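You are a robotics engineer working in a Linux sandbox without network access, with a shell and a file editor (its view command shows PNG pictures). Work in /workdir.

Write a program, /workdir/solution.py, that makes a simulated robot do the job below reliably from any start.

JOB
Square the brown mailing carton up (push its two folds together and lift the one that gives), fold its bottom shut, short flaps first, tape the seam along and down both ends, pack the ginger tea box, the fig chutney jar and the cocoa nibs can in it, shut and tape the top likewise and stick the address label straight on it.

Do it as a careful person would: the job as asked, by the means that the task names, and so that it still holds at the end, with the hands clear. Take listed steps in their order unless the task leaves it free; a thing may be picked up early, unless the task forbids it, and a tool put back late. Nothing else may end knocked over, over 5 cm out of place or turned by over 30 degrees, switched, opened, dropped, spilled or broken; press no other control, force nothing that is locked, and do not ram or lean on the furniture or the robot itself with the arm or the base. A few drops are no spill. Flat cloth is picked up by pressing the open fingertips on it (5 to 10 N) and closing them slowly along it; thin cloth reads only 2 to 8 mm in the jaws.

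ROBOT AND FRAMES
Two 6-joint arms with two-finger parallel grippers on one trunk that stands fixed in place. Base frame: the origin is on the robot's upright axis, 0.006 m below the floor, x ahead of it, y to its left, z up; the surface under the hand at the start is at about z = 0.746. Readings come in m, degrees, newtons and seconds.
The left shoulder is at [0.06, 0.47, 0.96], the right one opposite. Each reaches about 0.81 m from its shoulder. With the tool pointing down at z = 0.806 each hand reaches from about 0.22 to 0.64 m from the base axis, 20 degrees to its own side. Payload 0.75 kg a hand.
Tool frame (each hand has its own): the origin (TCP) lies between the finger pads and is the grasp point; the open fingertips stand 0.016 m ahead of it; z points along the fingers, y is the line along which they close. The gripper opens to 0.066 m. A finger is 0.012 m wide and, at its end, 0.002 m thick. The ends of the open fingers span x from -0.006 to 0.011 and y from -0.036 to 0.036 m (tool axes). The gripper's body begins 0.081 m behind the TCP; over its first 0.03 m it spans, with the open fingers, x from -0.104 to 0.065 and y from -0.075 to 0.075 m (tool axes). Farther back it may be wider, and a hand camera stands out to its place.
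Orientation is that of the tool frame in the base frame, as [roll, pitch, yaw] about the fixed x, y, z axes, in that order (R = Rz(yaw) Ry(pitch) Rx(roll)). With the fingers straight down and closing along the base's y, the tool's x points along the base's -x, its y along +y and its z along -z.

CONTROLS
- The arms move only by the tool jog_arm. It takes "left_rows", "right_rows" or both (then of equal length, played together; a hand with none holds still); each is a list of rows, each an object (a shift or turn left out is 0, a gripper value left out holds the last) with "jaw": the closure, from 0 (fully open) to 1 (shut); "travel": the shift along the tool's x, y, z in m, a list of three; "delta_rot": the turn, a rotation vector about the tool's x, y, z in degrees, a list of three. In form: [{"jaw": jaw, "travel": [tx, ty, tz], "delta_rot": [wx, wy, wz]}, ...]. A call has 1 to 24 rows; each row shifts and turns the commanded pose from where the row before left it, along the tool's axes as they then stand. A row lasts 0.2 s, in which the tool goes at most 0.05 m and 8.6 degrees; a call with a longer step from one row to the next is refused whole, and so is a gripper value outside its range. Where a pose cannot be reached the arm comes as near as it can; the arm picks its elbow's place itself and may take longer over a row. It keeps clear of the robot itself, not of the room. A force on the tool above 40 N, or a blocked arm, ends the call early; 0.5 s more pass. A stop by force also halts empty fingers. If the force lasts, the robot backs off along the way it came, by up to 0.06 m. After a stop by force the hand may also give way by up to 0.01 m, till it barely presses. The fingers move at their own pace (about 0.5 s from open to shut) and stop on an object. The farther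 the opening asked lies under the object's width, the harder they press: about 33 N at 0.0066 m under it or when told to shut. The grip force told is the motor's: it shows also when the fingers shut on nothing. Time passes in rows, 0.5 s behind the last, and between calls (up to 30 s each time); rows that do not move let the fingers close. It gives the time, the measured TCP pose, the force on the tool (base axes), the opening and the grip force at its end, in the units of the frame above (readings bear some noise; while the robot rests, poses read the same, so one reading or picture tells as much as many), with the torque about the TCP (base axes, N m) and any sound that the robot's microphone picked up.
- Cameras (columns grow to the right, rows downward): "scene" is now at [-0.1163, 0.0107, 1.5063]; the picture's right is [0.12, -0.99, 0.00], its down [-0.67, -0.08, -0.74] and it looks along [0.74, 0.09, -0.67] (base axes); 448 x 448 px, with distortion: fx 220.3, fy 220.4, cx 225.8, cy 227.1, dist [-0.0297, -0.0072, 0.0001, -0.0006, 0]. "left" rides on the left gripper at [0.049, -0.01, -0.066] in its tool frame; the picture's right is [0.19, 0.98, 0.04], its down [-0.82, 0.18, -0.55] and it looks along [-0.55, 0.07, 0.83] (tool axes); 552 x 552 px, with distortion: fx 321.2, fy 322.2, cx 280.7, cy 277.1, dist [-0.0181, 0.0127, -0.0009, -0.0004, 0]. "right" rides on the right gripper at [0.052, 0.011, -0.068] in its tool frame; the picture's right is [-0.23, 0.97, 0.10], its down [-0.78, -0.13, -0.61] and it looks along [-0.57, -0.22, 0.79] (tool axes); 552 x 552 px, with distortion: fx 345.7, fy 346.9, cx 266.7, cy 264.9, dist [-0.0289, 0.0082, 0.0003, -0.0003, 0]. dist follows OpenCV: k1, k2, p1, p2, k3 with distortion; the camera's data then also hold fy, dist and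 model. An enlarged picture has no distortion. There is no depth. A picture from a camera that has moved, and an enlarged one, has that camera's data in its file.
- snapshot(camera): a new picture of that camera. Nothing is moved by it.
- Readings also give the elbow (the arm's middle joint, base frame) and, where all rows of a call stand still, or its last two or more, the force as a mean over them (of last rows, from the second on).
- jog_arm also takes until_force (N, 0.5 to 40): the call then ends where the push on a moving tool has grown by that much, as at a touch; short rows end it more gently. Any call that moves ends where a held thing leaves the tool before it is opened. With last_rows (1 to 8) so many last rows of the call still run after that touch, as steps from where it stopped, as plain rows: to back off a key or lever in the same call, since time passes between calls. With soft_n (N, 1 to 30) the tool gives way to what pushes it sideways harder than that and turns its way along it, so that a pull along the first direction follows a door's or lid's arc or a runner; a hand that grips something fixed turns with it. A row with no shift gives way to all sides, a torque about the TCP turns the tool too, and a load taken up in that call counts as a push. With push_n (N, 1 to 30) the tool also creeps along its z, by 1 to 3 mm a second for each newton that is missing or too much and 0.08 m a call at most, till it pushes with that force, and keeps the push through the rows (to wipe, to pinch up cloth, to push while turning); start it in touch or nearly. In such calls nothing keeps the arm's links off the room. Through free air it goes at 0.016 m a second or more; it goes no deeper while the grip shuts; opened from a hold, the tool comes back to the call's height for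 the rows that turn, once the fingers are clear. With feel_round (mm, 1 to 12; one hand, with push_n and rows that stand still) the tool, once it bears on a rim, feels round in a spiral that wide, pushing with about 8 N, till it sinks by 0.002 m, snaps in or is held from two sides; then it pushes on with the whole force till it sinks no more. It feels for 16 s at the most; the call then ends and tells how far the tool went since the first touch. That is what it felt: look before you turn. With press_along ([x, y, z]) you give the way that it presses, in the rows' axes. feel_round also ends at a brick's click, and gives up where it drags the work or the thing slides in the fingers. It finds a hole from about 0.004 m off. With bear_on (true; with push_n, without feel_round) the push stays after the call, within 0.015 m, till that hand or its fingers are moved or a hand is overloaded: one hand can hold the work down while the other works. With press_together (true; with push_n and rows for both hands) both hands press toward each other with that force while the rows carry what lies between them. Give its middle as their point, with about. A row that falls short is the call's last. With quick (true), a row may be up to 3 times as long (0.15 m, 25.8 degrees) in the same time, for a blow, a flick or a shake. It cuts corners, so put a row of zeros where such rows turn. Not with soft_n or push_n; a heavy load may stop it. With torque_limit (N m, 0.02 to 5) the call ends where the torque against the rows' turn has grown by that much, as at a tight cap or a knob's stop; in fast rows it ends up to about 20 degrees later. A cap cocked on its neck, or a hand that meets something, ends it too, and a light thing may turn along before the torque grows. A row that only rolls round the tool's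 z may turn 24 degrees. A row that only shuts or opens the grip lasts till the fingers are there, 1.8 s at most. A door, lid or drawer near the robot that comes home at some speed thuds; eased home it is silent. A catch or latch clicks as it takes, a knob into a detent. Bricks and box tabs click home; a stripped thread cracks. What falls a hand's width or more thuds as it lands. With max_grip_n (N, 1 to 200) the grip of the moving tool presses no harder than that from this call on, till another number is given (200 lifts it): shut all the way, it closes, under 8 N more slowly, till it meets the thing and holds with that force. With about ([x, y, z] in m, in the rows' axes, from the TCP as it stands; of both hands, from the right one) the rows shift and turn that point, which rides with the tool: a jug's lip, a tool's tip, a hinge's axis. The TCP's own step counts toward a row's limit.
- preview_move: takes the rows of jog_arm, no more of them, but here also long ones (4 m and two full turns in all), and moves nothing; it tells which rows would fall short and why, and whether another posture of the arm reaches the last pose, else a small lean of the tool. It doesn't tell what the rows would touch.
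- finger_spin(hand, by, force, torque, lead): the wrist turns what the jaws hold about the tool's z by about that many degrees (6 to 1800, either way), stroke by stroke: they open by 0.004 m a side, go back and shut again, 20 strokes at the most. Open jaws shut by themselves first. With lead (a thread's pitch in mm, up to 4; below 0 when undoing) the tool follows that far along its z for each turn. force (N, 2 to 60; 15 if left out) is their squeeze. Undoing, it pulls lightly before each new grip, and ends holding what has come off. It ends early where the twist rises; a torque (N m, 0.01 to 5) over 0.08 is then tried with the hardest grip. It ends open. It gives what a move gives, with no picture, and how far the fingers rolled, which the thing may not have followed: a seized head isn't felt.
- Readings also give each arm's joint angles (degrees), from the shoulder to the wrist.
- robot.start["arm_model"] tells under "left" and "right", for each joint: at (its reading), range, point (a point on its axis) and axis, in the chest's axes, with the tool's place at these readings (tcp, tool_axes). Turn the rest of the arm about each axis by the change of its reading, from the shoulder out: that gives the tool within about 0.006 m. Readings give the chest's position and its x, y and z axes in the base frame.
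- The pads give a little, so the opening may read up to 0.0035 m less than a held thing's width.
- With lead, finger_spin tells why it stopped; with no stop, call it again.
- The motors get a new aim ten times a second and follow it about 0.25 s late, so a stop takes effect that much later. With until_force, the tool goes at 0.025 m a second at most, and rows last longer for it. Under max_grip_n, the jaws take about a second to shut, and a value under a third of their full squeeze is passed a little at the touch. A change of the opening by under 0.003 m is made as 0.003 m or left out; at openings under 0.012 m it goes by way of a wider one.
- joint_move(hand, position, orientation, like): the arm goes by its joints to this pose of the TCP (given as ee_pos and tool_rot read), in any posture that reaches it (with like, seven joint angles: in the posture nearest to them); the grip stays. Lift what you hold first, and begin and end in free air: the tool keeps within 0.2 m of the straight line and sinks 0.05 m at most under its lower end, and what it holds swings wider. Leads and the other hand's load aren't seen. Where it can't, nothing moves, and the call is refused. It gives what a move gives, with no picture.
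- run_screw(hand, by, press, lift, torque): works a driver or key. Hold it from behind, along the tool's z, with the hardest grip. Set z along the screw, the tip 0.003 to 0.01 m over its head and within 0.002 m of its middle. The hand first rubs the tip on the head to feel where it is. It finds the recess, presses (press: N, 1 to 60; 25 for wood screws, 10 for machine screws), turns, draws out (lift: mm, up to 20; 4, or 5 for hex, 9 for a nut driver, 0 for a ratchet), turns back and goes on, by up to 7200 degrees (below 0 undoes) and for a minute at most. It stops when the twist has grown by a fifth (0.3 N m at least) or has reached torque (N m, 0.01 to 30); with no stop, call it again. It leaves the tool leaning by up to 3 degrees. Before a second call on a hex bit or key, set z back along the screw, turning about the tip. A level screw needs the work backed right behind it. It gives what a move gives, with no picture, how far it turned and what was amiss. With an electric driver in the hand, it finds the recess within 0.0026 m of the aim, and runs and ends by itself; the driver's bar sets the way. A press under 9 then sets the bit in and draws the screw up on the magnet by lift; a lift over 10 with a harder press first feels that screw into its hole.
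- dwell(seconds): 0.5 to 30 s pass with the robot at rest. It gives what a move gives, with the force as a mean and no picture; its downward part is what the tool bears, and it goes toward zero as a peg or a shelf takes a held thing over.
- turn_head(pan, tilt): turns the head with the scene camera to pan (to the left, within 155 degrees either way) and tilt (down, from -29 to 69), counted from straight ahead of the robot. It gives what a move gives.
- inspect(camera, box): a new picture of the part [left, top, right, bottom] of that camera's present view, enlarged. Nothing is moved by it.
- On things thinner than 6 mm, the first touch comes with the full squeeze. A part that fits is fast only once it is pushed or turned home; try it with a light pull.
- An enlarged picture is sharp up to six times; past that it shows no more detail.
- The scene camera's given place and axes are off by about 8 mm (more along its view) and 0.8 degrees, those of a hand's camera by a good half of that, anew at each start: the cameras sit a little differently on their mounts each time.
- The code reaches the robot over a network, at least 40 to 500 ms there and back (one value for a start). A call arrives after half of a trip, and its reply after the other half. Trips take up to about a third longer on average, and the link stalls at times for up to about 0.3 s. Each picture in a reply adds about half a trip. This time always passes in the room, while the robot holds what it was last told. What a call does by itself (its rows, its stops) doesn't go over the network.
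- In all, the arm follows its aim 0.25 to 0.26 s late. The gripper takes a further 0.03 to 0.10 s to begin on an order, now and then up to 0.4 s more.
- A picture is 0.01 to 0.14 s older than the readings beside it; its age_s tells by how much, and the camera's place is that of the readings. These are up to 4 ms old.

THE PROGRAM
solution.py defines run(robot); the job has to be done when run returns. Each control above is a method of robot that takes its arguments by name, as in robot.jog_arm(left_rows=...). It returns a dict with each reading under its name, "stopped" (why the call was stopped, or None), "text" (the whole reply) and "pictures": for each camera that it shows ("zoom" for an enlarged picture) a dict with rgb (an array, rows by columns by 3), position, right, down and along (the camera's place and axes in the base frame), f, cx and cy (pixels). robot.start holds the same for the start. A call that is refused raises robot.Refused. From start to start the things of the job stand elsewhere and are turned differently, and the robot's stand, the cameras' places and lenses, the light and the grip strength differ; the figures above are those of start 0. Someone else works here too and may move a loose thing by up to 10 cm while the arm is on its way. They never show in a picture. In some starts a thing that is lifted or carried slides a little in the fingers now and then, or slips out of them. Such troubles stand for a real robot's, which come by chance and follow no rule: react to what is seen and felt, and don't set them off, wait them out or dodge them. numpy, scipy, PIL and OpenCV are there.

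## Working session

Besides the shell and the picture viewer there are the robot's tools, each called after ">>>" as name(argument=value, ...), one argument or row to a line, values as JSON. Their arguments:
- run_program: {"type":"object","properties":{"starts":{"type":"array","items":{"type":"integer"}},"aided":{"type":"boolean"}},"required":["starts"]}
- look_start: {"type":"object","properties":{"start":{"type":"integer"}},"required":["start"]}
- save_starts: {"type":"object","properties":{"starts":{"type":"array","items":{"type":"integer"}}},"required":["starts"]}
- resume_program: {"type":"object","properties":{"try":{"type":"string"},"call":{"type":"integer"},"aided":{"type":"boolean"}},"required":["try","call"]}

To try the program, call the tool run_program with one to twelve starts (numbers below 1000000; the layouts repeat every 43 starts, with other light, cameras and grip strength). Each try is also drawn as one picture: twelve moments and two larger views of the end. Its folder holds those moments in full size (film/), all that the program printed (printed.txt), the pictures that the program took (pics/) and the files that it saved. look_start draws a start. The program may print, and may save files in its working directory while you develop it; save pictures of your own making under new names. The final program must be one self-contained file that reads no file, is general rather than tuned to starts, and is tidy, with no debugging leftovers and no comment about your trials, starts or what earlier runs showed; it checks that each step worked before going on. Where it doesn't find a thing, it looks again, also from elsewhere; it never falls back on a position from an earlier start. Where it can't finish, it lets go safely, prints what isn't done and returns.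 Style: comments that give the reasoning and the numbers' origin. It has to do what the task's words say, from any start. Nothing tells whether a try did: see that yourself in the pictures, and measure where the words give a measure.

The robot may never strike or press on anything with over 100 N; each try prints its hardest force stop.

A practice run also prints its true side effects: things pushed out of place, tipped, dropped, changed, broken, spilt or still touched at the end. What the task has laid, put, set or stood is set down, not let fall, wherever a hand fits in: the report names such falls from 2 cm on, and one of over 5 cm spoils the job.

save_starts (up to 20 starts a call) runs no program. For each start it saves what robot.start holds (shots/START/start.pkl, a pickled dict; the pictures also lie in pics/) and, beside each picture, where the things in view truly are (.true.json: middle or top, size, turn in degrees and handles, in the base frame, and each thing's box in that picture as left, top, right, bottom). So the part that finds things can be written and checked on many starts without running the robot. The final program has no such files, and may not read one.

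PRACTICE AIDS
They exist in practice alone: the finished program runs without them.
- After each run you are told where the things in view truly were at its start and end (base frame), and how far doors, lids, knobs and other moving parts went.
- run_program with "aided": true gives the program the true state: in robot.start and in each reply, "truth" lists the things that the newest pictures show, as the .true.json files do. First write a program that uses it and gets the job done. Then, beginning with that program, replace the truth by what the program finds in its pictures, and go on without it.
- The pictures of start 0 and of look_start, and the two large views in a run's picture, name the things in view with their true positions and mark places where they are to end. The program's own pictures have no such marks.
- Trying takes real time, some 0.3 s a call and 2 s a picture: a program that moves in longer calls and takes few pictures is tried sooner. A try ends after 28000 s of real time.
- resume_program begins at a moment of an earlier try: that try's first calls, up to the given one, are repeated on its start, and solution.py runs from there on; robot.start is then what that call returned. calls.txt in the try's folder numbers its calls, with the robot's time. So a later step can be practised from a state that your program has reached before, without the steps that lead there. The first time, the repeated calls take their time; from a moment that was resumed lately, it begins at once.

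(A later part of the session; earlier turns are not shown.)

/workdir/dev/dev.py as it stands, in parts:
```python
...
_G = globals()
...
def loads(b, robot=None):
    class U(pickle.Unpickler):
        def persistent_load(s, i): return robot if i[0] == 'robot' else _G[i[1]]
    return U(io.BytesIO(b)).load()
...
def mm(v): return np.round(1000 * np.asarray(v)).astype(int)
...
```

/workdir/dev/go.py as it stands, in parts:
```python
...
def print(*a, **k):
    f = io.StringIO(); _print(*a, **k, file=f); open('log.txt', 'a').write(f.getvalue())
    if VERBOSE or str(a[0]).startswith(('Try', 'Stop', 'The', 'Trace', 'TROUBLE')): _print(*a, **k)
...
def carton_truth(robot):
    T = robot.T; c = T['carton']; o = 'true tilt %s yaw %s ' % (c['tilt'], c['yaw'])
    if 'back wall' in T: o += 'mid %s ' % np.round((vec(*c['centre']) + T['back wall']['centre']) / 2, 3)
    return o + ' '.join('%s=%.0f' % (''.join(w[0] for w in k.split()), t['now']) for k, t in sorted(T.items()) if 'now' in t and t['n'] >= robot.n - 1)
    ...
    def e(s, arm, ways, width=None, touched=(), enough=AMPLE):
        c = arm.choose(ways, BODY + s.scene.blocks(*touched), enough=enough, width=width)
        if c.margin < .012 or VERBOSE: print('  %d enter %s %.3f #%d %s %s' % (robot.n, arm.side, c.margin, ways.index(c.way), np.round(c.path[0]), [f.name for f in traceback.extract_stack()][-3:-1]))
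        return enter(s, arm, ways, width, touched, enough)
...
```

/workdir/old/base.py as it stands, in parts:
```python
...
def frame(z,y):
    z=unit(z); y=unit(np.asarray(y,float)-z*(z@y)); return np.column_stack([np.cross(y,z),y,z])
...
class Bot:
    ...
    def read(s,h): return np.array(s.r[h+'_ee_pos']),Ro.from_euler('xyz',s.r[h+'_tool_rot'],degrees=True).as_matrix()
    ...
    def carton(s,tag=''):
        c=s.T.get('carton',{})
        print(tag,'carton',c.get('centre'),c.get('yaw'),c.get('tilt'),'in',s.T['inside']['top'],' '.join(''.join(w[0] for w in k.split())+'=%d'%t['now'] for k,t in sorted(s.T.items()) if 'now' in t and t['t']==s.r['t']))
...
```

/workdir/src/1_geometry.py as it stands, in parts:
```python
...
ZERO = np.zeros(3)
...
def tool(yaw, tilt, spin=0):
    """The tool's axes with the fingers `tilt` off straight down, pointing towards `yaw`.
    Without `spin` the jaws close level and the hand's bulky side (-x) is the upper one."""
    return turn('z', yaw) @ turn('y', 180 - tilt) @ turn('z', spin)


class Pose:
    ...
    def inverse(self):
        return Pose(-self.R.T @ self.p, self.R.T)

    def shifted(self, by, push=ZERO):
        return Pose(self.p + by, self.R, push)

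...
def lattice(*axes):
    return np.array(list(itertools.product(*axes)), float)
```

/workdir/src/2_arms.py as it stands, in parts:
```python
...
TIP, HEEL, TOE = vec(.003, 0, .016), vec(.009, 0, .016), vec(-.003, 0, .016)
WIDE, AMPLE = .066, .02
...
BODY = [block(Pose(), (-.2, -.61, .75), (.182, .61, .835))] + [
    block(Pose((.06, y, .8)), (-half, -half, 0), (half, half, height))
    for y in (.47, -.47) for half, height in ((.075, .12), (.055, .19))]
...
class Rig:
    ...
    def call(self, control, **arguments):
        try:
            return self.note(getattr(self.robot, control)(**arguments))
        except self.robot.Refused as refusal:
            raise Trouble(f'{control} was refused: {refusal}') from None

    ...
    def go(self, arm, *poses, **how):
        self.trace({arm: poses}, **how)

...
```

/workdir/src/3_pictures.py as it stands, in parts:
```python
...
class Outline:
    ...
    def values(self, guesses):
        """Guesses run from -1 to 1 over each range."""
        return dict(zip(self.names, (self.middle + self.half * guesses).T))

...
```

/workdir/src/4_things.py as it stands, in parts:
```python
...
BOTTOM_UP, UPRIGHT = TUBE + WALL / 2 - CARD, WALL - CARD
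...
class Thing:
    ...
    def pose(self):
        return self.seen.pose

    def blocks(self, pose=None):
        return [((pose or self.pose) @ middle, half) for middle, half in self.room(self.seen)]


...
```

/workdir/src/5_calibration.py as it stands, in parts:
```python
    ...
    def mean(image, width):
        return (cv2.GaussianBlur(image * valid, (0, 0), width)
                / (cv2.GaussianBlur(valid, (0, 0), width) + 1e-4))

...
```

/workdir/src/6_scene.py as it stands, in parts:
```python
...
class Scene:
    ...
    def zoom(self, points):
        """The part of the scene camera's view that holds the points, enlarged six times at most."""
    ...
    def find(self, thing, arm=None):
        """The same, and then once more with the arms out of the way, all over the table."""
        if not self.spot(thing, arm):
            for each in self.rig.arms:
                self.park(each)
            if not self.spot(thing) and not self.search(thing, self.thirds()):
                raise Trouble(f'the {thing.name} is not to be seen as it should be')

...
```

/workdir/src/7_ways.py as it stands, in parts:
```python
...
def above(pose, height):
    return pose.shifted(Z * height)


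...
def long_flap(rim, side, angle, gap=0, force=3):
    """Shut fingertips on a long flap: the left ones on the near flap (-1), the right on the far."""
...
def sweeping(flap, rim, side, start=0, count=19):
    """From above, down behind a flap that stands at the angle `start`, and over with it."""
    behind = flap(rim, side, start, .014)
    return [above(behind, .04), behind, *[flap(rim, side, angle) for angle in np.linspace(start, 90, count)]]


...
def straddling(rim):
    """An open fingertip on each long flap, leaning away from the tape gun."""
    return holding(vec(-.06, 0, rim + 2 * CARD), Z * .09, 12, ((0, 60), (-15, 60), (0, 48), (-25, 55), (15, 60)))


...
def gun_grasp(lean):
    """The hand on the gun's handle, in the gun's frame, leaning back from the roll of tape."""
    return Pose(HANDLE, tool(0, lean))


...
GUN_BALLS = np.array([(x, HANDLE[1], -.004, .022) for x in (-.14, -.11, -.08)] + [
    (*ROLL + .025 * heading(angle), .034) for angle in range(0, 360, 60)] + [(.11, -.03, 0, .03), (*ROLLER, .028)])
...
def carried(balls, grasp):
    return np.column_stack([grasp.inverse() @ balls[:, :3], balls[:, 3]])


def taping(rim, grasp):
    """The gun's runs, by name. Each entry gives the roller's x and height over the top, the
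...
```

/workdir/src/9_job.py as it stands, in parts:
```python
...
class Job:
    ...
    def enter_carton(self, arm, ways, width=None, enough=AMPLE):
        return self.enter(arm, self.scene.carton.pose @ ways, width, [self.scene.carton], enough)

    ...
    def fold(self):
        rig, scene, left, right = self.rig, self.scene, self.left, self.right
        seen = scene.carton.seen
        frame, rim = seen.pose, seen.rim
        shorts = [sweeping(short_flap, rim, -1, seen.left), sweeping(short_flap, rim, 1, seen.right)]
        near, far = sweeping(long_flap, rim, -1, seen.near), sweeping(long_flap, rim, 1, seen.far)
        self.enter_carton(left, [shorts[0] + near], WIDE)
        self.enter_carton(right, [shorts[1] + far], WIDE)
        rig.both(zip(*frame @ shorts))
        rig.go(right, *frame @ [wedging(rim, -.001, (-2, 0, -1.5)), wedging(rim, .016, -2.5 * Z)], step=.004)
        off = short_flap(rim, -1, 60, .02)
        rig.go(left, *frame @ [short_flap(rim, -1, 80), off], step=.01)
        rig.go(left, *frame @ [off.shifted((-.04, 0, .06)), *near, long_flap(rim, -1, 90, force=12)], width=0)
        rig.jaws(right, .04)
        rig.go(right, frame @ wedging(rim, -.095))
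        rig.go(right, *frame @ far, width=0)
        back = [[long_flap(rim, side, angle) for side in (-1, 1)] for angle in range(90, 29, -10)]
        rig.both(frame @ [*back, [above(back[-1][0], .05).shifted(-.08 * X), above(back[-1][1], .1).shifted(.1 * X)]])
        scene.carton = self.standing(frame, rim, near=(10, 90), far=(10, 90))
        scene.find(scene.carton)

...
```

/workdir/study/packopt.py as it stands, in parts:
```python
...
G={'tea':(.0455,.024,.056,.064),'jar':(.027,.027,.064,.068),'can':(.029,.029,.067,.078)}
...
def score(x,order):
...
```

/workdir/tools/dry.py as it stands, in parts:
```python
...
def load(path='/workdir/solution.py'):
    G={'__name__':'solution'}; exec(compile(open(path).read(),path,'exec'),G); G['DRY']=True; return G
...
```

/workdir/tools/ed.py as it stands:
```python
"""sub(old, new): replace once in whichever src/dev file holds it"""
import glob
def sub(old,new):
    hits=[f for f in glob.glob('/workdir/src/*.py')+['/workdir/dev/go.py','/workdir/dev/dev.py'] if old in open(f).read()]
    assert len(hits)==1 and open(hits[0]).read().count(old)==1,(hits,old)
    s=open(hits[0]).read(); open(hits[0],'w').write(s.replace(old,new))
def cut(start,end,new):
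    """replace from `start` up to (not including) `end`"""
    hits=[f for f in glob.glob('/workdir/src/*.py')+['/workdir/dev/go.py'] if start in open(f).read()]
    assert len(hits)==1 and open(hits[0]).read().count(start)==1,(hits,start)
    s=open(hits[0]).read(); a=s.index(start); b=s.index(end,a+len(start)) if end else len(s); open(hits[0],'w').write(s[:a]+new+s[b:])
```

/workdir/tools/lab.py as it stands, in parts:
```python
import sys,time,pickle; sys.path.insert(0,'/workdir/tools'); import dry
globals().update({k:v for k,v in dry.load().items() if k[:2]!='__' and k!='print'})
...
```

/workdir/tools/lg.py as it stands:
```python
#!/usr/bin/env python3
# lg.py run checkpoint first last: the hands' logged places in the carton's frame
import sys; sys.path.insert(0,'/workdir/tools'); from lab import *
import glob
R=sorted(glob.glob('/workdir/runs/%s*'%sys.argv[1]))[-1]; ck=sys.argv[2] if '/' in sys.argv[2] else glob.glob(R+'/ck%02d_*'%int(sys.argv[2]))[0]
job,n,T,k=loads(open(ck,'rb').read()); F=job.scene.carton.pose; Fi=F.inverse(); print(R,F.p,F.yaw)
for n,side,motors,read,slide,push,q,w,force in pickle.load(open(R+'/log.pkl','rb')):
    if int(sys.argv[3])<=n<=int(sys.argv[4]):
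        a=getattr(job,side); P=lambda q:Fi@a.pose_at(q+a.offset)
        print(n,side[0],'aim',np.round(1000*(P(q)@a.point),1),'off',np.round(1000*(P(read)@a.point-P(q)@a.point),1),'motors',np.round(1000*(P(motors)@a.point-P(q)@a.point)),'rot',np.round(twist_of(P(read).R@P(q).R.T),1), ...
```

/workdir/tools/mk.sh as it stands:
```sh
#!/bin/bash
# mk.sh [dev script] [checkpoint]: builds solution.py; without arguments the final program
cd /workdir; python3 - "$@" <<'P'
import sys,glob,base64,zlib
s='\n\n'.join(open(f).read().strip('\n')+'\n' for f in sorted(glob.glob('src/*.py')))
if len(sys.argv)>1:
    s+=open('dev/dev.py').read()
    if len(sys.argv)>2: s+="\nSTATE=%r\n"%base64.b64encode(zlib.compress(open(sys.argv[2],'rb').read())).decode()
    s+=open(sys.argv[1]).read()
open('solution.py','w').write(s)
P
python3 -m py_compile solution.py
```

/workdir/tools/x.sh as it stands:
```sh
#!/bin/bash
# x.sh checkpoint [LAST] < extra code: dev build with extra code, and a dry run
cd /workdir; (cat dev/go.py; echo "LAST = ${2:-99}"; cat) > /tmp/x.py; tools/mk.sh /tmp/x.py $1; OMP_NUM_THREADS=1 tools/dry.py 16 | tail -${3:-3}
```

View /tmp/m.jpg

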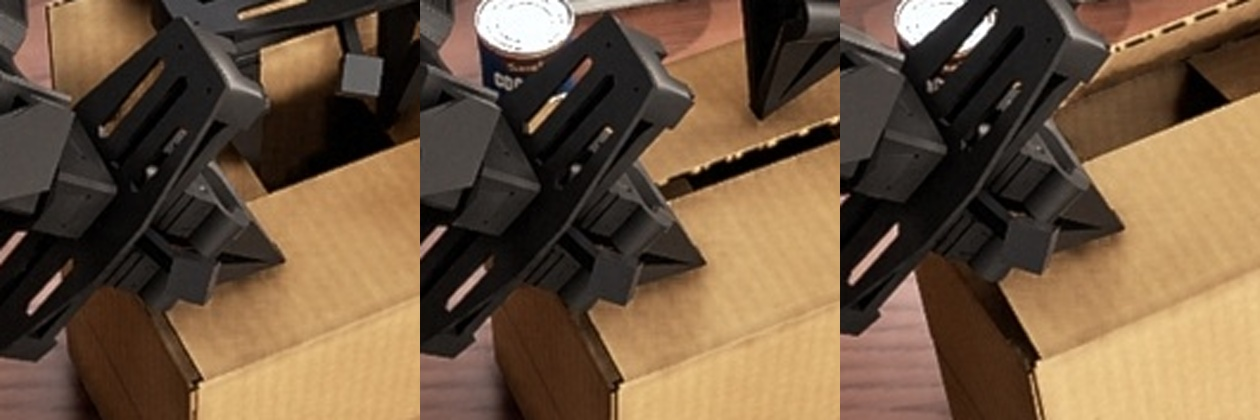

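```bash
cd /workdir && python3 - <<'E'
import sys; sys.path.insert(0,'/workdir/tools')
from ed import *
sub("long_flap(rim, -1, 90, force=12)","long_flap(rim, -1, 90, force=7)")
E
tools/x.sh runs/077_start1/ck03_137.pkl 3 <<'E'
VERBOSE=False
def extra(job, robot):
    rig, scene, left = job.rig, job.scene, job.left; rim = BOTTOM_UP
    def tell(name):
        scene.zoom(scene.carton.pose @ lattice((-.16, .16), (-.1, .1), (.03, .25))); _print(name, mm(scene.carton.pose.inverse() @ (left.pose @ TIP)), carton_truth(robot)[:90])
    tell('folded')
    def near(F, tilt):
        _G['FOLDER'] = tool(0, tilt, -90); frame = scene.carton.pose
        way = sweeping(long_flap, rim, -1, 45, 8); job.enter_carton(left, [way], 0); rig.go(left, *frame @ [*way, long_flap(rim, -1, 90, force=F)]); rig.call('dwell', seconds=4); tell('near %s %s' % (F, tilt))
        rig.go(left, *frame @ [long_flap(rim, -1, a) for a in range(90, 29, -10)]); tell('   up'); rig.go(left, above(left.aim, .05).shifted(frame.R @ (-.08, 0, 0))); scene.find(scene.carton); tell('   off')
    def strad(F):
        w = job.enter_carton(left, straddling(rim), WIDE); rig.go(left, *w[1:], w[-1].shifted(ZERO, -Z * F), step=.008); rig.call('dwell', seconds=4); tell('straddle %s' % F)
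        rig.go(left, above(left.aim, .06)); tell('   up'); rig.go(left, above(left.aim, .04)); scene.find(scene.carton); tell('   off')
    near(7, 48); strad(12); near(12, 58); near(9, 48); near(12, 48); near(16, 58); strad(18)
E
```

```text
   off [-59   2 303] true tilt 0 yaw -101.0 mid [ 0.426 -0.207  0.744] bbf=0 btf=0 bw=178 fbf=0 ftf=0 lbf=0 ltf
The end
== dry 16: 70 calls, 22 pics, sim 162 s, cpu 2 s
```

>>> resume_program(
  try="077_start1",
  call=137,
  aided=true,
)

```text
start 1: the program ran to its end; ended at 517 s after 84 calls; force stops 0; side effects: none; picture: runs/079_start1/film.png
truly, at the start (base frame, m): brown mailing carton middle [0.405, -0.277, 0.744], turned -91.0 degrees; ginger tea box middle [0.296, 0.013, 0.774], turned -72.0 degrees; brown mailing carton inside top [0.36, -0.277, 0.821], turned -91.0 degrees; fig chutney jar middle [0.393, -0.051, 0.775], turned -123.0 degrees; cocoa nibs can middle [0.431, 0.079, 0.78], turned -90.0 degrees; address label middle [0.521, -0.009, 0.817], turned -107.0 degrees; label feeder middle [0.546, -0.017, 0.78], turned -107.0 degrees; brown mailing carton back bottom flap middle [0.314, -0.426, 0.753], turned to 0.3 degrees (shut 90.0, open 0.0); brown mailing carton back wall middle [0.403, -0.427, 0.753], turned to 178.0 degrees (shut 90.0, open 0.0); brown mailing carton front bottom flap middle [0.316, -0.276, 0.744], turned to 0.0 degrees (shut 90.0, open 0.0); brown mailing carton left bottom flap middle [0.32, -0.241, 0.751], turned to 0.0 degrees (shut 90.0, open 0.0); brown mailing carton left wall middle [0.405, -0.242, 0.751], turned to 2.0 degrees (shut 90.0, open 0.0); brown mailing carton back top flap middle [0.492, -0.428, 0.753], turned to 0.0 degrees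 (shut 90.0, open 0.0); brown mailing carton front top flap middle [0.494, -0.278, 0.744], turned to 0.0 degrees (shut 90.0, open 0.0); brown mailing carton left top flap middle [0.49, -0.243, 0.751], turned to 0.0 degrees (shut 90.0, open 0.0); red tape gun middle [0.358, -0.644, 0.771], turned -59.0 degrees
truly, at the end (base frame, m): brown mailing carton middle [0.265, -0.246, 0.869], turned -94.0 degrees; ginger tea box middle [0.342, 0.197, 0.774], turned 67.0 degrees; brown mailing carton inside top [0.342, -0.251, 0.913], turned -94.0 degrees; fig chutney jar middle [0.529, -0.613, 0.775], turned -45.0 degrees; cocoa nibs can middle [0.553, -0.175, 0.78], turned -88.0 degrees; address label middle [0.521, -0.009, 0.817], turned -107.0 degrees; brown mailing carton back bottom flap middle [0.418, -0.264, 0.958], turned to 0.6 degrees (shut 90.0, open 0.0); brown mailing carton left bottom flap middle [0.346, -0.181, 0.916], turned to 88.7 degrees (shut 90.0, open 0.0); brown mailing carton right bottom flap middle [0.338, -0.328, 0.919], turned to 84.8 degrees (shut 90.0, open 0.0); brown mailing carton front bottom flap middle [0.294, -0.248, 0.944], turned to 49.6 degrees (shut 90.0, open 0.0); brown mailing carton left wall middle [0.35, -0.143, 0.869], turned to 87.4 degrees (shut 90.0, open 0.0); brown mailing carton right wall middle [0.333, -0.366, 0.869], turned to 87.4 degrees (shut 90.0, open 0.0); brown mailing carton back wall middle [0.418, -0.264, 0.869], turned to 92.6 degrees (shut 90.0, open 0.0); brown mailing carton left top flap middle [0.35, -0.143, 0.784], turned to 0.4 degrees (shut 90.0, open 0.0); brown mailing carton front top flap middle [0.267, -0.246, 0.78], turned to 2.8 degrees (shut 90.0, open 0.0); brown mailing carton right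 top flap middle [0.333, -0.366, 0.784], turned to -0.1 degrees (shut 90.0, open 0.0)
truly, parts that move: brown mailing carton back bottom flap turns from 90 (shut) to 0 (open) degrees: 0.3 at the start, 0.3 to 12.4 on the way, 0.6 at the end; brown mailing carton back wall turns from 90 (shut) to 0 (open) degrees: 178 at the start, 90.4 to 178 on the way, 92.6 at the end; brown mailing carton front bottom flap turns from 90 (shut) to 0 (open) degrees: 0 at the start, 0 to 90.4 on the way, 49.6 at the end; brown mailing carton left bottom flap turns from 90 (shut) to 0 (open) degrees: 0 at the start, 0 to 92.5 on the way, 88.7 at the end; brown mailing carton left wall turns from 90 (shut) to 0 (open) degrees: 2 at the start, 2 to 89.6 on the way, 87.4 at the end; brown mailing carton back top flap turns from 90 (shut) to 0 (open) degrees: 0 at the start, -0.6 to 2 on the way, 0.7 at the end; brown mailing carton front top flap turns from 90 (shut) to 0 (open) degrees: 0 at the start, 0 to 15.5 on the way, 2.8 at the end; brown mailing carton left top flap turns from 90 (shut) to 0 (open) degrees: 0 at the start, 0 to 0.5 on the way, 0.4 at the end
0   -6  277] true tilt 90 yaw -91.0 mid [ 0.256 -0.242  0.869] bbf=2 btf=0 bw=92 fbf=51 ftf=3 lbf=89 lt
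near 7 48 [-53 -27 179] true tilt 90 yaw -91.0 mid [ 0.258 -0.242  0.869] bbf=1 btf=1 bw=93 fbf=90 ftf=2 lbf=90 lt
   up [-54 -48 224] true tilt 90 yaw -91.0 mid [ 0.258 -0.242  0.869] bbf=1 btf=1 bw=92 fbf=51 ftf=2 lbf=89 lt
   off [-131  -55  278] true tilt 90 yaw -91.0 mid [ 0.258 -0.242  0.869] bbf=1 btf=1 bw=92 fbf=51 ftf=2 lbf=89 lt
straddle 12 [-60  -1 181] true tilt 89 yaw -91.0 mid [ 0.256 -0.238  0.87 ] bbf=0 btf=1 bw=93 fbf=90 ftf=2 lbf=90 lt
   up [-59   3 242] true tilt 90 yaw -92.0 mid [ 0.26  -0.242  0.869] bbf=0 btf=1 bw=92 fbf=51 ftf=2 lbf=89 lt
   off [-61  -2 283] true tilt 90 yaw -92.0 mid [ 0.26  -0.242  0.869] bbf=0 btf=1 bw=92 fbf=51 ftf=2 lbf=89 lt
near 12 58 [-53 -25 179] true tilt 90 yaw -92.0 mid [ 0.258 -0.242  0.869] bbf=0 btf=-0 bw=93 fbf=90 ftf=3 lbf=90 l
   up [-53 -46 225] true tilt 90 yaw -92.0 mid [ 0.26  -0.243  0.869] bbf=0 btf=0 bw=92 fbf=51 ftf=3 lbf=89 lt
   off [-130  -54  278] true tilt 90 yaw -92.0 mid [ 0.26  -0.243  0.869] bbf=0 btf=0 bw=92 fbf=51 ftf=3 lbf=89 lt
near 9 48 [-53 -29 180] true tilt 90 yaw -94.0 mid [ 0.271 -0.243  0.869] bbf=0 btf=2 bw=93 fbf=90 ftf=2 lbf=90 lt
   up [-54 -46 226] true tilt 90 yaw -94.0 mid [ 0.272 -0.243  0.869] bbf=0 btf=2 bw=92 fbf=51 ftf=2 lbf=89 lt
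   off [-127  -74  278] true tilt 90 yaw -94.0 mid [ 0.272 -0.243  0.869] bbf=0 btf=2 bw=92 fbf=51 ftf=2 lbf=89 lt
near 12 48 [-53 -28 179] true tilt 90 yaw -94.0 mid [ 0.272 -0.243  0.869] bbf=0 btf=1 bw=93 fbf=90 ftf=3 lbf=90 lt
   up [-53 -45 224] true tilt 90 yaw -94.0 mid [ 0.273 -0.243  0.869] bbf=0 btf=2 bw=92 fbf=51 ftf=3 lbf=89 lt
   off [-132  -55  278] true tilt 90 yaw -94.0 mid [ 0.273 -0.243  0.869] bbf=0 btf=2 bw=92 fbf=51 ftf=3 lbf=89 lt
near 16 58 [-53 -26 178] true tilt 90 yaw -95.0 mid [ 0.27  -0.244  0.869] bbf=0 btf=-1 bw=93 fbf=90 ftf=5 lbf=90 l
   up [-56 -39 220] true tilt 94 yaw -91.0 mid [ 0.258 -0.231  0.895] bbf=0 btf=-0 bw=93 fbf=83 ftf=4 lbf=90 l
   off [-51 -21 276] true tilt 94 yaw -90.0 mid [ 0.254 -0.158  0.954] bbf=0 btf=-0 bw=93 fbf=83 ftf=5 lbf=90 l
straddle 18 [-70   3 146] true tilt 90 yaw -94.0 mid [ 0.342 -0.255  0.869] bbf=1 btf=1 bw=93 fbf=50 ftf=3 lbf=89 lt
   up [-58   3 242] true tilt 90 yaw -94.0 mid [ 0.342 -0.255  0.869] bbf=1 bw=93 fbf=50 ftf=3 lbf=89 ltf=0 lw
   off [-147  -93  283] true tilt 90 yaw -94.0 mid [ 0.342 -0.255  0.869] bbf=1 bw=93 fbf=50 ftf=3 lbf=89 ltf=0 lw
The end
```

```bash
cd /workdir && head -c 1500 runs/079_start1/log.txt | cut -c1-150 | grep -v enter; tools/lg.py 079_start1 runs/077_start1/ck03_137.pkl 141 150 | cut -c1-150; python3 - <<'E'
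import json,glob
f=glob.glob('/workdir/shots/*/pics/*scene*.true.json')[0]
d=json.load(open(f)); d=d if isinstance(d,list) else d.get('things',d)
for t in d[:2]: print(t)
E
```

```text
== 3 fold the bottom shut n=137 t=359
  151 look standing_carton q0.51 (0.322 -0.239 -89) moved [ -7 -11] skew=82 near=71.7 far=38.4
        true tilt 90 yaw -91.0 mid [ 0.256 -0.242  0.869] bbf=2 btf=0 bw=92 fbf=51 ftf=3 lbf=89 ltf=0 lw=88 rbf=85 rw=88
  152 look standing_carton q0.79 (0.261 -0.236 -91) moved [-69  -8] skew=89.3 near=49.7 far=75.3
        true tilt 90 yaw -91.0 mid [ 0.256 -0.242  0.869] bbf=2 btf=0 bw=92 fbf=51 ftf=3 lbf=89 ltf=0 lw=88 rbf=85 rw=88
  153 look standing_carton q0.83 (0.260 -0.236 -91) moved [0 0] skew=89 near=48.8 far=75.6
        true tilt 90 yaw -91.0 mid [ 0.256 -0.242  0.869] bbf=2 btf=0 bw=92 fbf=51 ftf=3 lbf=89 ltf=0 lw=88 rbf=85 rw=88
  162 look standing_carton q0.83 (0.261 -0.236 -91) moved [1 0] skew=88.7 near=51.3 far=74.8
        true tilt 90 yaw -91.0 mid [ 0.258 -0.242  0.869] bbf=1 btf=1 bw=92 fbf=51 ftf=2 lbf=89 ltf=0 lw=88 rbf=85 rw=88
  171 look standing_carton q0.82 (0.264 -0.236 -91) moved [3 0] skew=88.7 near=49.8 far=74.9
        true tilt 90 yaw -92.0 mid [ 0.26  -0.242  0.869] bbf=0 btf=1 bw=92 fbf=51 ftf=2 lbf=89 ltf=0 lw=88 rbf=85 rw=88
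  180 look standing_carton q0.84 (0.263 -0.236 -92) moved [-1  0] skew=89.1 near=52.5 far=37.6
        true tilt 90 yaw -92.0 mid [ 0.26  -0.243  0.869] bbf=0 btf=0 bw=92 fbf=51 ftf=3 lbf=89 ltf=0 lw=88 rbf=85 rw=88
  189 look standing_carton q0.81 (0.276 -0.236 -95) moved [12  0] skew=89.9 near=52.6 far=38.9
        true tilt 90 yaw -94.0 mid [ 0.272 -0.243  0.869] bbf=0 btf=2 bw=92 f
/workdir/runs/079_start1 [ 0.3291 -0.228   0.7415] -81.1657508025971
141 l aim [-92.5  20.  151.5] off [0.8 1.2 7.8] motors [-0. -2. -2.] rot [-0.2 -1.  -0.1] push [ 0.   0.  -1.8] felt [-4.7 -2.2 -9.3]
141 r aim [ 11.4  38.  176. ] off [3.1 0.4 0.3] motors [-2. -1. -1.] rot [ 0.  -0.1 -0.2] push [-0.  -0.  -1.8] felt [-1.4 -3.5 -7. ]
142 r aim [ -0.   38.  156.5] off [2.1 0.1 0.4] motors [-1. -1. -2.] rot [ 0.1 -0.3  0. ] push [ 0.   0.  -2.5] felt [-2.2 -2.6 -9.3]
143 l aim [-106.1   20.   190.3] off [-1.7  2.4 -2.6] motors [-0.  2. 30.] rot [-0.3  0.2  0. ] push [0. 0. 0.] felt [-17.2  -6.6   2.7]
145 l aim [-50.  -27.1 181. ] off [-2.4  0.1 -2.1] motors [ -7.  -1. -19.] rot [-0.6  0.3 -0.3] push [-0.  0. -7.] felt [-12.1  -3.7 -12.1]
146 r aim [ -0.   38.  156.5] off [-0.9 -1.6 -2.6] motors [-1. -1. -2.] rot [-0.1 -0.  -0.1] push [ 0.   0.  -2.5] felt [ 0.4 -1.2 -4.4]
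147 r aim [  0.   38.  267.5] off [-1.7 -3.3  1.2] motors [-2. -0. 19.] rot [-0.2  0.3  0. ] push [0. 0. 0.] felt [-0.3  1.5  6.8]
149 r aim [ -0.   27.1 180.3] off [2.7 4.9 1.5] motors [-1. -1. -3.] rot [ 0.4 -0.  -0.7] push [ 0. -0. -3.] felt [ -0.7 -10.5  -8.9]
150 l aim [-130.   -55.5  278.9] off [-1.8  1.6 -2. ] motors [-3.  1. 26.] rot [-0.3  0.   0.3] push [0. 0. 0.] felt [-16.5  -4.3  -0.1]
150 r aim [100.   55.2 328.8] off [ 0.7 -1.6  0.2] motors [ 1. -2. 16.] rot [-0.1 -0.4 -0.1] push [0. 0. 0.] felt [0.7 0.3 6.4]
{'name': 'brown mailing carton', 'centre': [0.411, -0.128, 0.746], 'size': [0.22, 0.101, 0.004], 'yaw': -84.0, 'tilt': 0, 'foot_top_z': [0.744, 0.748]}
{'name': 'ginger tea box', 'centre': [0.304, 0.188, 0.773], 'size': [0.09, 0.048, 0.058], 'yaw': -94.0, 'tilt': 0, 'foot_top_z': [0.744, 0.802], 'box': [175, 195, 203, 216]}
```

```bash
cd /workdir && cat study/packopt.py | cut -c1-230; grep -n "def why" -A14 tools/lab.py | cut -c1-200
```

```text
exec(open('/workdir/dev/base.py').read())
import sys,itertools
def edges(P,E,n=4): return np.array([A(*P[a])+(A(*P[b])-P[a])*t for a,b in E for t in np.linspace(0,1,n)])
def cub(x,y,z): return np.array(list(itertools.product(x,y,z)))
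def hand(hw):
    o=[]
    for s in(1,-1): o.append(edges([(-.003,s*(hw+.002),.016),(-.031,s*(hw+.027),-.05),(.009,s*(hw+.002),.016),(.033,s*(hw+.027),-.05),(.003,s*(hw+.002),.016),(.003,s*(hw+.027),-.05)],[(0,1),(2,3),(4,5)],6))
    o+=[cub((-.024,.026),(-.077,.077),(-.073,-.1)),cub((.068,),(-.005,.025),(-.07,-.09)),cub((-.04,.02),(-.025,.025),(-.1,-.12,-.14)),cub((-.03,.035),(-.035,.035),(-.15,-.17,-.19,-.21))]
    for s in(1,-1): o.append(edges([(-.04,s*.024,-.11),(-.1,s*.024,-.095),(-.12,s*.024,-.12)],[(0,1),(1,2)],5))
    return np.vstack(o)
G={'tea':(.0455,.024,.056,.064),'jar':(.027,.027,.064,.068),'can':(.029,.029,.067,.078)}
def outline(g):
    a,b=G[g][:2]
    if g=='tea': return edges([(a,b,0),(-a,b,0),(-a,-b,0),(a,-b,0)],[(0,1),(1,2),(2,3),(3,0)],6)
    return np.array([hd(t)*a for t in range(0,360,20)])
H={g:hand(G[g][1]+.003) for g in G}; O={g:outline(g) for g in G}
def Rz(a): c,s=np.cos(a),np.sin(a); o=0*a; return np.stack([c,-s,o,s,c,o,o,o,o+1],-1).reshape(-1,3,3)
def Ry(a): c,s=np.cos(a),np.sin(a); o=0*a; return np.stack([c,o,s,o,o+1,o,-s,o,c],-1).reshape(-1,3,3)
def score(x,order):
    x=x.reshape(len(x),3,7); M=[]
    for i,g in enumerate(order):
        u,v,yaw,ln,eu,ev,off=x[:,i].T; W=Rz(rad(yaw)); R=W@Ry(rad(180-ln)); c=np.stack([u,v,0*u+.005],-1)
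        p=c+Z*(G[g][2]-.010)+W[:,:,0]*off[:,None]*(g=='tea')
        P=np.concatenate([p[:,None]+H[g]@R.transpose(0,2,1),c[:,None]+O[g]@W.transpose(0,2,1)],1)
        e=np.stack([eu,ev,0*u+1],-1); P=(P[:,None]+e[:,None,None]*np.linspace(0,.18,7)[None,:,None,None]).reshape(len(x),-1,3)
        d=np.minimum(.1104-abs(P[...,0]),.0752-abs(P[...,1])); h=P[...,2]-.18
        M.append(np.where(h<0,d,np.hypot(np.maximum(d,0),h)).min(1))
        for j in range(i):
            q=(P-np.c_[x[:,j,:2],0*u][:,None])@Rz(rad(x[:,j,2])); a,b,_,t=G[order[j]]
            if order[j]=='tea': k=abs(q[...,:2])-(a,b); d=np.linalg.norm(np.maximum(k,0),axis=-1)+np.minimum(k.max(-1),0)
            else: d=np.hypot(q[...,0],q[...,1])-a
            M.append(np.maximum(d,q[...,2]-t-.007).min(1)+.002)
    return np.array(M).T
rng=np.random.default_rng(int(sys.argv[1]))
lo=np.tile([-.08,-.05,-180,-10,-.3,-.3,-.015],3); hi=np.tile([.08,.05,180,42,.3,.3,.015],3)
for order in [('can','jar','tea'),('tea','can','jar'),('can','tea','jar')]*2:
    x=rng.uniform(lo,hi,(3000,21)); x[:,4::7]=x[:,5::7]=0
    f=lambda x: np.log(np.exp(-score(x,order)/.002).sum(1))
    m=x[np.argmin(np.concatenate([f(x[k:k+300]) for k in range(0,3000,300)]))]; C=np.diag(((hi-lo)*.07)**2)
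    for it in range(150):
        x=np.clip(rng.multivariate_normal(m,C,200),lo,hi); el=x[np.argsort(f(x))[:40]]; C=.7*C+.3*(el-m).T@(el-m)/40; m=el.mean(0)
    print(order,np.round(score(m[None],order)*1000,1)); print(np.round(m.reshape(3,7)*[1000,1000,1,1,1,1,1000],2))
17:def why(a,way,blocks=None,other=None,**bulk):
18-    out=[]
19-    for bend in(1,-1):
20-        q,m=a.solve(way,bend); span=norm(a.links(q)[1]-a.shoulder.p,axis=1); mo=q-a.offset; tl=np.minimum(mo-JOINT_LOW,JOINT_HIGH-mo); i,j=np.unravel_index(tl.argmin(),tl.shape); c=a.clearance(q,BO
21-        out.append((min(m,c.min()),f'bend{bend:+d} span {span.max():.3f}@{span.argmax()} joint{j+1} left {tl.min():.0f}@{i} q5 {np.abs(q[:,4]).min():.0f}@{np.abs(q[:,4]).argmin()} leap {np.abs(np.d
22-    return max(out)[1]
```

```bash
cd /workdir && python3 - <<'E'
s=open('study/packopt.py').read()
s=s.replace("Z*(G[g][2]-.010)","Z*(G[g][2]-.010-DEEP*(g=='jar'))").split("rng=np")[0]
s+='''
np.set_printoptions(suppress=True)
rng=np.random.default_rng(0); order=('tea','can','jar')
m0=np.array([[.026,.021,86,25,0,0,.012],[-.04,.022,125,18,0,0,0],[-.029,-.041,-104,22,0,0,0]]).ravel()
lo=np.tile([-.08,-.05,-180,-10,0,0,-.015],3); hi=np.tile([.08,.05,180,42,0,0,.015],3)
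for DEEP in (0,.008):
    print(DEEP,np.round(score(m0[None],order)*1000,1))
f=lambda x: np.log(np.exp(-score(x,order)/.002).sum(1))+(((x-m0)/(hi-lo+1e-6))**2).sum(1)*3
m=m0; C=np.diag(((hi-lo)*.03)**2)
for it in range(70):
    x=np.clip(rng.multivariate_normal(m,C,150),lo,hi); el=x[np.argsort(f(x))[:30]]; C=.7*C+.3*(el-m).T@(el-m)/30; m=el.mean(0)
print(np.round(score(m[None],order)*1000,1)); print(np.round(m.reshape(3,7)*[1000,1000,1,1,1,1,1000],1))
'''
open('/tmp/p.py','w').write(s)
E
OMP_NUM_THREADS=1 python3 /tmp/p.py; python3 - <<'E'
import sys,glob; sys.path.insert(0,'tools'); from lab import *
for s in (1,7,5):
    job,n,T,k=loads(open(glob.glob('runs/077_start%d/ck04*'%s)[0],'rb').read()); sc=job.scene
    for name,F in (('work',job.work.pose),('now',sc.carton.pose)):
      for lean in (36,41):
        g=gun_grasp(lean).shifted((-.006,0,-.004))
        print(s,name,lean,why(job.right,F@sum(taping(BOTTOM_UP,g).values(),[]),BODY+sc.blocks(sc.carton,sc.gun),width=.022,load=carried(GUN_BALLS,g)))
E
```

```text
1 work 36 bend+1 span 0.578@16 joint3 left 22@1 q5 34@1 leap 53 clear 0.028@16
1 work 41 bend+1 span 0.593@16 joint5 left 17@16 q5 39@1 leap 56 clear 0.013@16
1 now 36 bend+1 span 0.591@16 joint5 left 14@16 q5 54@1 leap 61 clear 0.015@16
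1 now 41 bend+1 span 0.605@16 joint5 left 7@16 q5 56@1 leap 64 clear -0.008@16
7 work 36 bend+1 span 0.577@16 joint6 left 18@0 q5 28@1 leap 51 clear 0.031@16
7 work 41 bend+1 span 0.592@16 joint6 left 16@0 q5 34@1 leap 54 clear 0.016@16
7 now 36 bend+1 span 0.575@16 joint6 left 20@0 q5 30@1 leap 51 clear 0.031@16
7 now 41 bend+1 span 0.590@16 joint6 left 17@0 q5 35@1 leap 54 clear 0.017@16
5 work 36 bend+1 span 0.580@16 joint3 left 22@1 q5 33@1 leap 54 clear 0.028@16
5 work 41 bend+1 span 0.594@16 joint5 left 19@16 q5 38@1 leap 57 clear 0.013@16
5 now 36 bend+1 span 0.574@16 joint3 left 20@1 q5 36@1 leap 53 clear 0.030@16
5 now 41 bend+1 span 0.589@16 joint5 left 18@16 q5 40@1 leap 56 clear 0.016@16Traceback (most recent call last):
  File "/tmp/p.py", line 1, in <module>
    exec(open('/workdir/dev/base.py').read())
         ~~~~^^^^^^^^^^^^^^^^^^^^^^^^
FileNotFoundError: [Errno 2] No such file or directory: '/workdir/dev/base.py'
```

```bash
cd /workdir && sed -i "1s/.*/import numpy as np; A=lambda *a:np.array(a,float); rad=np.radians; hd=lambda t:A(np.cos(rad(t)),np.sin(rad(t)),0); Z=A(0,0,1)/" /tmp/p.py study/packopt.py && OMP_NUM_THREADS=1 python3 /tmp/p.py
```

```text
0 [[-9.8  2.2 -2.9  2.4  3.1  5. ]]
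0.008 [[ -9.8   2.2  -2.9 -27.    0.3   5. ]]
[[2.6 5.8 6.1 2.6 9.5 9.4]]
[[  41.9   21.5   54.4   29.     0.     0.    12.9]
 [ -34.8   24.8  124.1   22.     0.     0.    -0.2]
 [ -47.7  -37.4 -120.3   29.     0.     0.    -0.2]]
```

```bash
cd /workdir && python3 - <<'E'
s=open('/tmp/p.py').read()
s=s.replace("e=np.stack([eu,ev,0*u+1],-1); P=(P[:,None]+e[:,None,None]*np.linspace(0,.18,7)[None,:,None,None]).reshape(len(x),-1,3)",
 "e=np.stack([np.stack([-u*k,-v*k,0*u+z],-1) for k,z in ((0,0),(0,.03),(0,.06),(0,.085),(0,.108),(.7,.153),(.7,.18))],1); P=(P[:,None]+e[:,:,None]).reshape(len(x),-1,3)")
s=s.replace("np.where(h<0,d,","np.where(h<0,np.maximum(d,h),").replace("P[...,2]-.18","P[...,2]-.176").replace("0*u+.005","0*u+.007").replace("-.010-DEEP","-.012-DEEP")
s=s.replace("default_rng(0)","default_rng(int(sys.argv[1]))").replace(".sum(1)*3",".sum(1)*float(sys.argv[2])")
open('study/packopt2.py','w').write(s)
E
export OMP_NUM_THREADS=1; python3 study/packopt2.py 0 20 & python3 study/packopt2.py 1 5 | tail -4; wait
```

```text
0 [[ 3.4  6.2 -2.9  5.   3.1  5. ]]
0.008 [[ 3.4  6.2 -2.9 -1.6  0.3  5. ]]
[[4.5 6.1 6.4 1.1 2.6 8. ]]
[[  30.7   20.9   76.6   26.3    0.     0.    12. ]
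 [ -43.3   22.3  127.5   18.3    0.     0.    -0. ]
 [ -34.6  -43.4 -103.2   26.2    0.     0.    -0. ]]
[[4.7 7.1 7.7 1.4 2.2 8.5]]
[[  35.1   19.5   54.2   26.6    0.     0.    12.7]
 [ -40.8   23.2  125.4   19.1    0.     0.     0. ]
 [ -36.2  -41.7 -105.9   26.7    0.     0.    -0. ]]
```

```bash
cd /workdir && sed -i 's/for DEEP in (0,.008)/for DEEP in (-.01,)/' study/packopt2.py; export OMP_NUM_THREADS=1; python3 study/packopt2.py 0 60 & python3 study/packopt2.py 1 20 | tail -4; wait
```

```text
-0.01 [[ 3.4  6.2 -2.9  7.3  8.5  8. ]]
[[4.5 6.  6.8 6.9 8.6 8.5]]
[[  30.7   20.9   76.7   26.3    0.     0.    12.1]
 [ -43.8   22.7  127.6   18.7    0.     0.     0. ]
 [ -29.1  -41.6 -101.5   22.     0.     0.    -0. ]]
[[ 4.8  7.4  7.5  8.1 10.4  9.5]]
[[  38.5   19.5   54.    26.7    0.     0.    13.1]
 [ -37.5   24.2  124.2   19.4    0.     0.     0. ]
 [ -29.6  -40.2 -105.8   22.     0.     0.    -0. ]]
```

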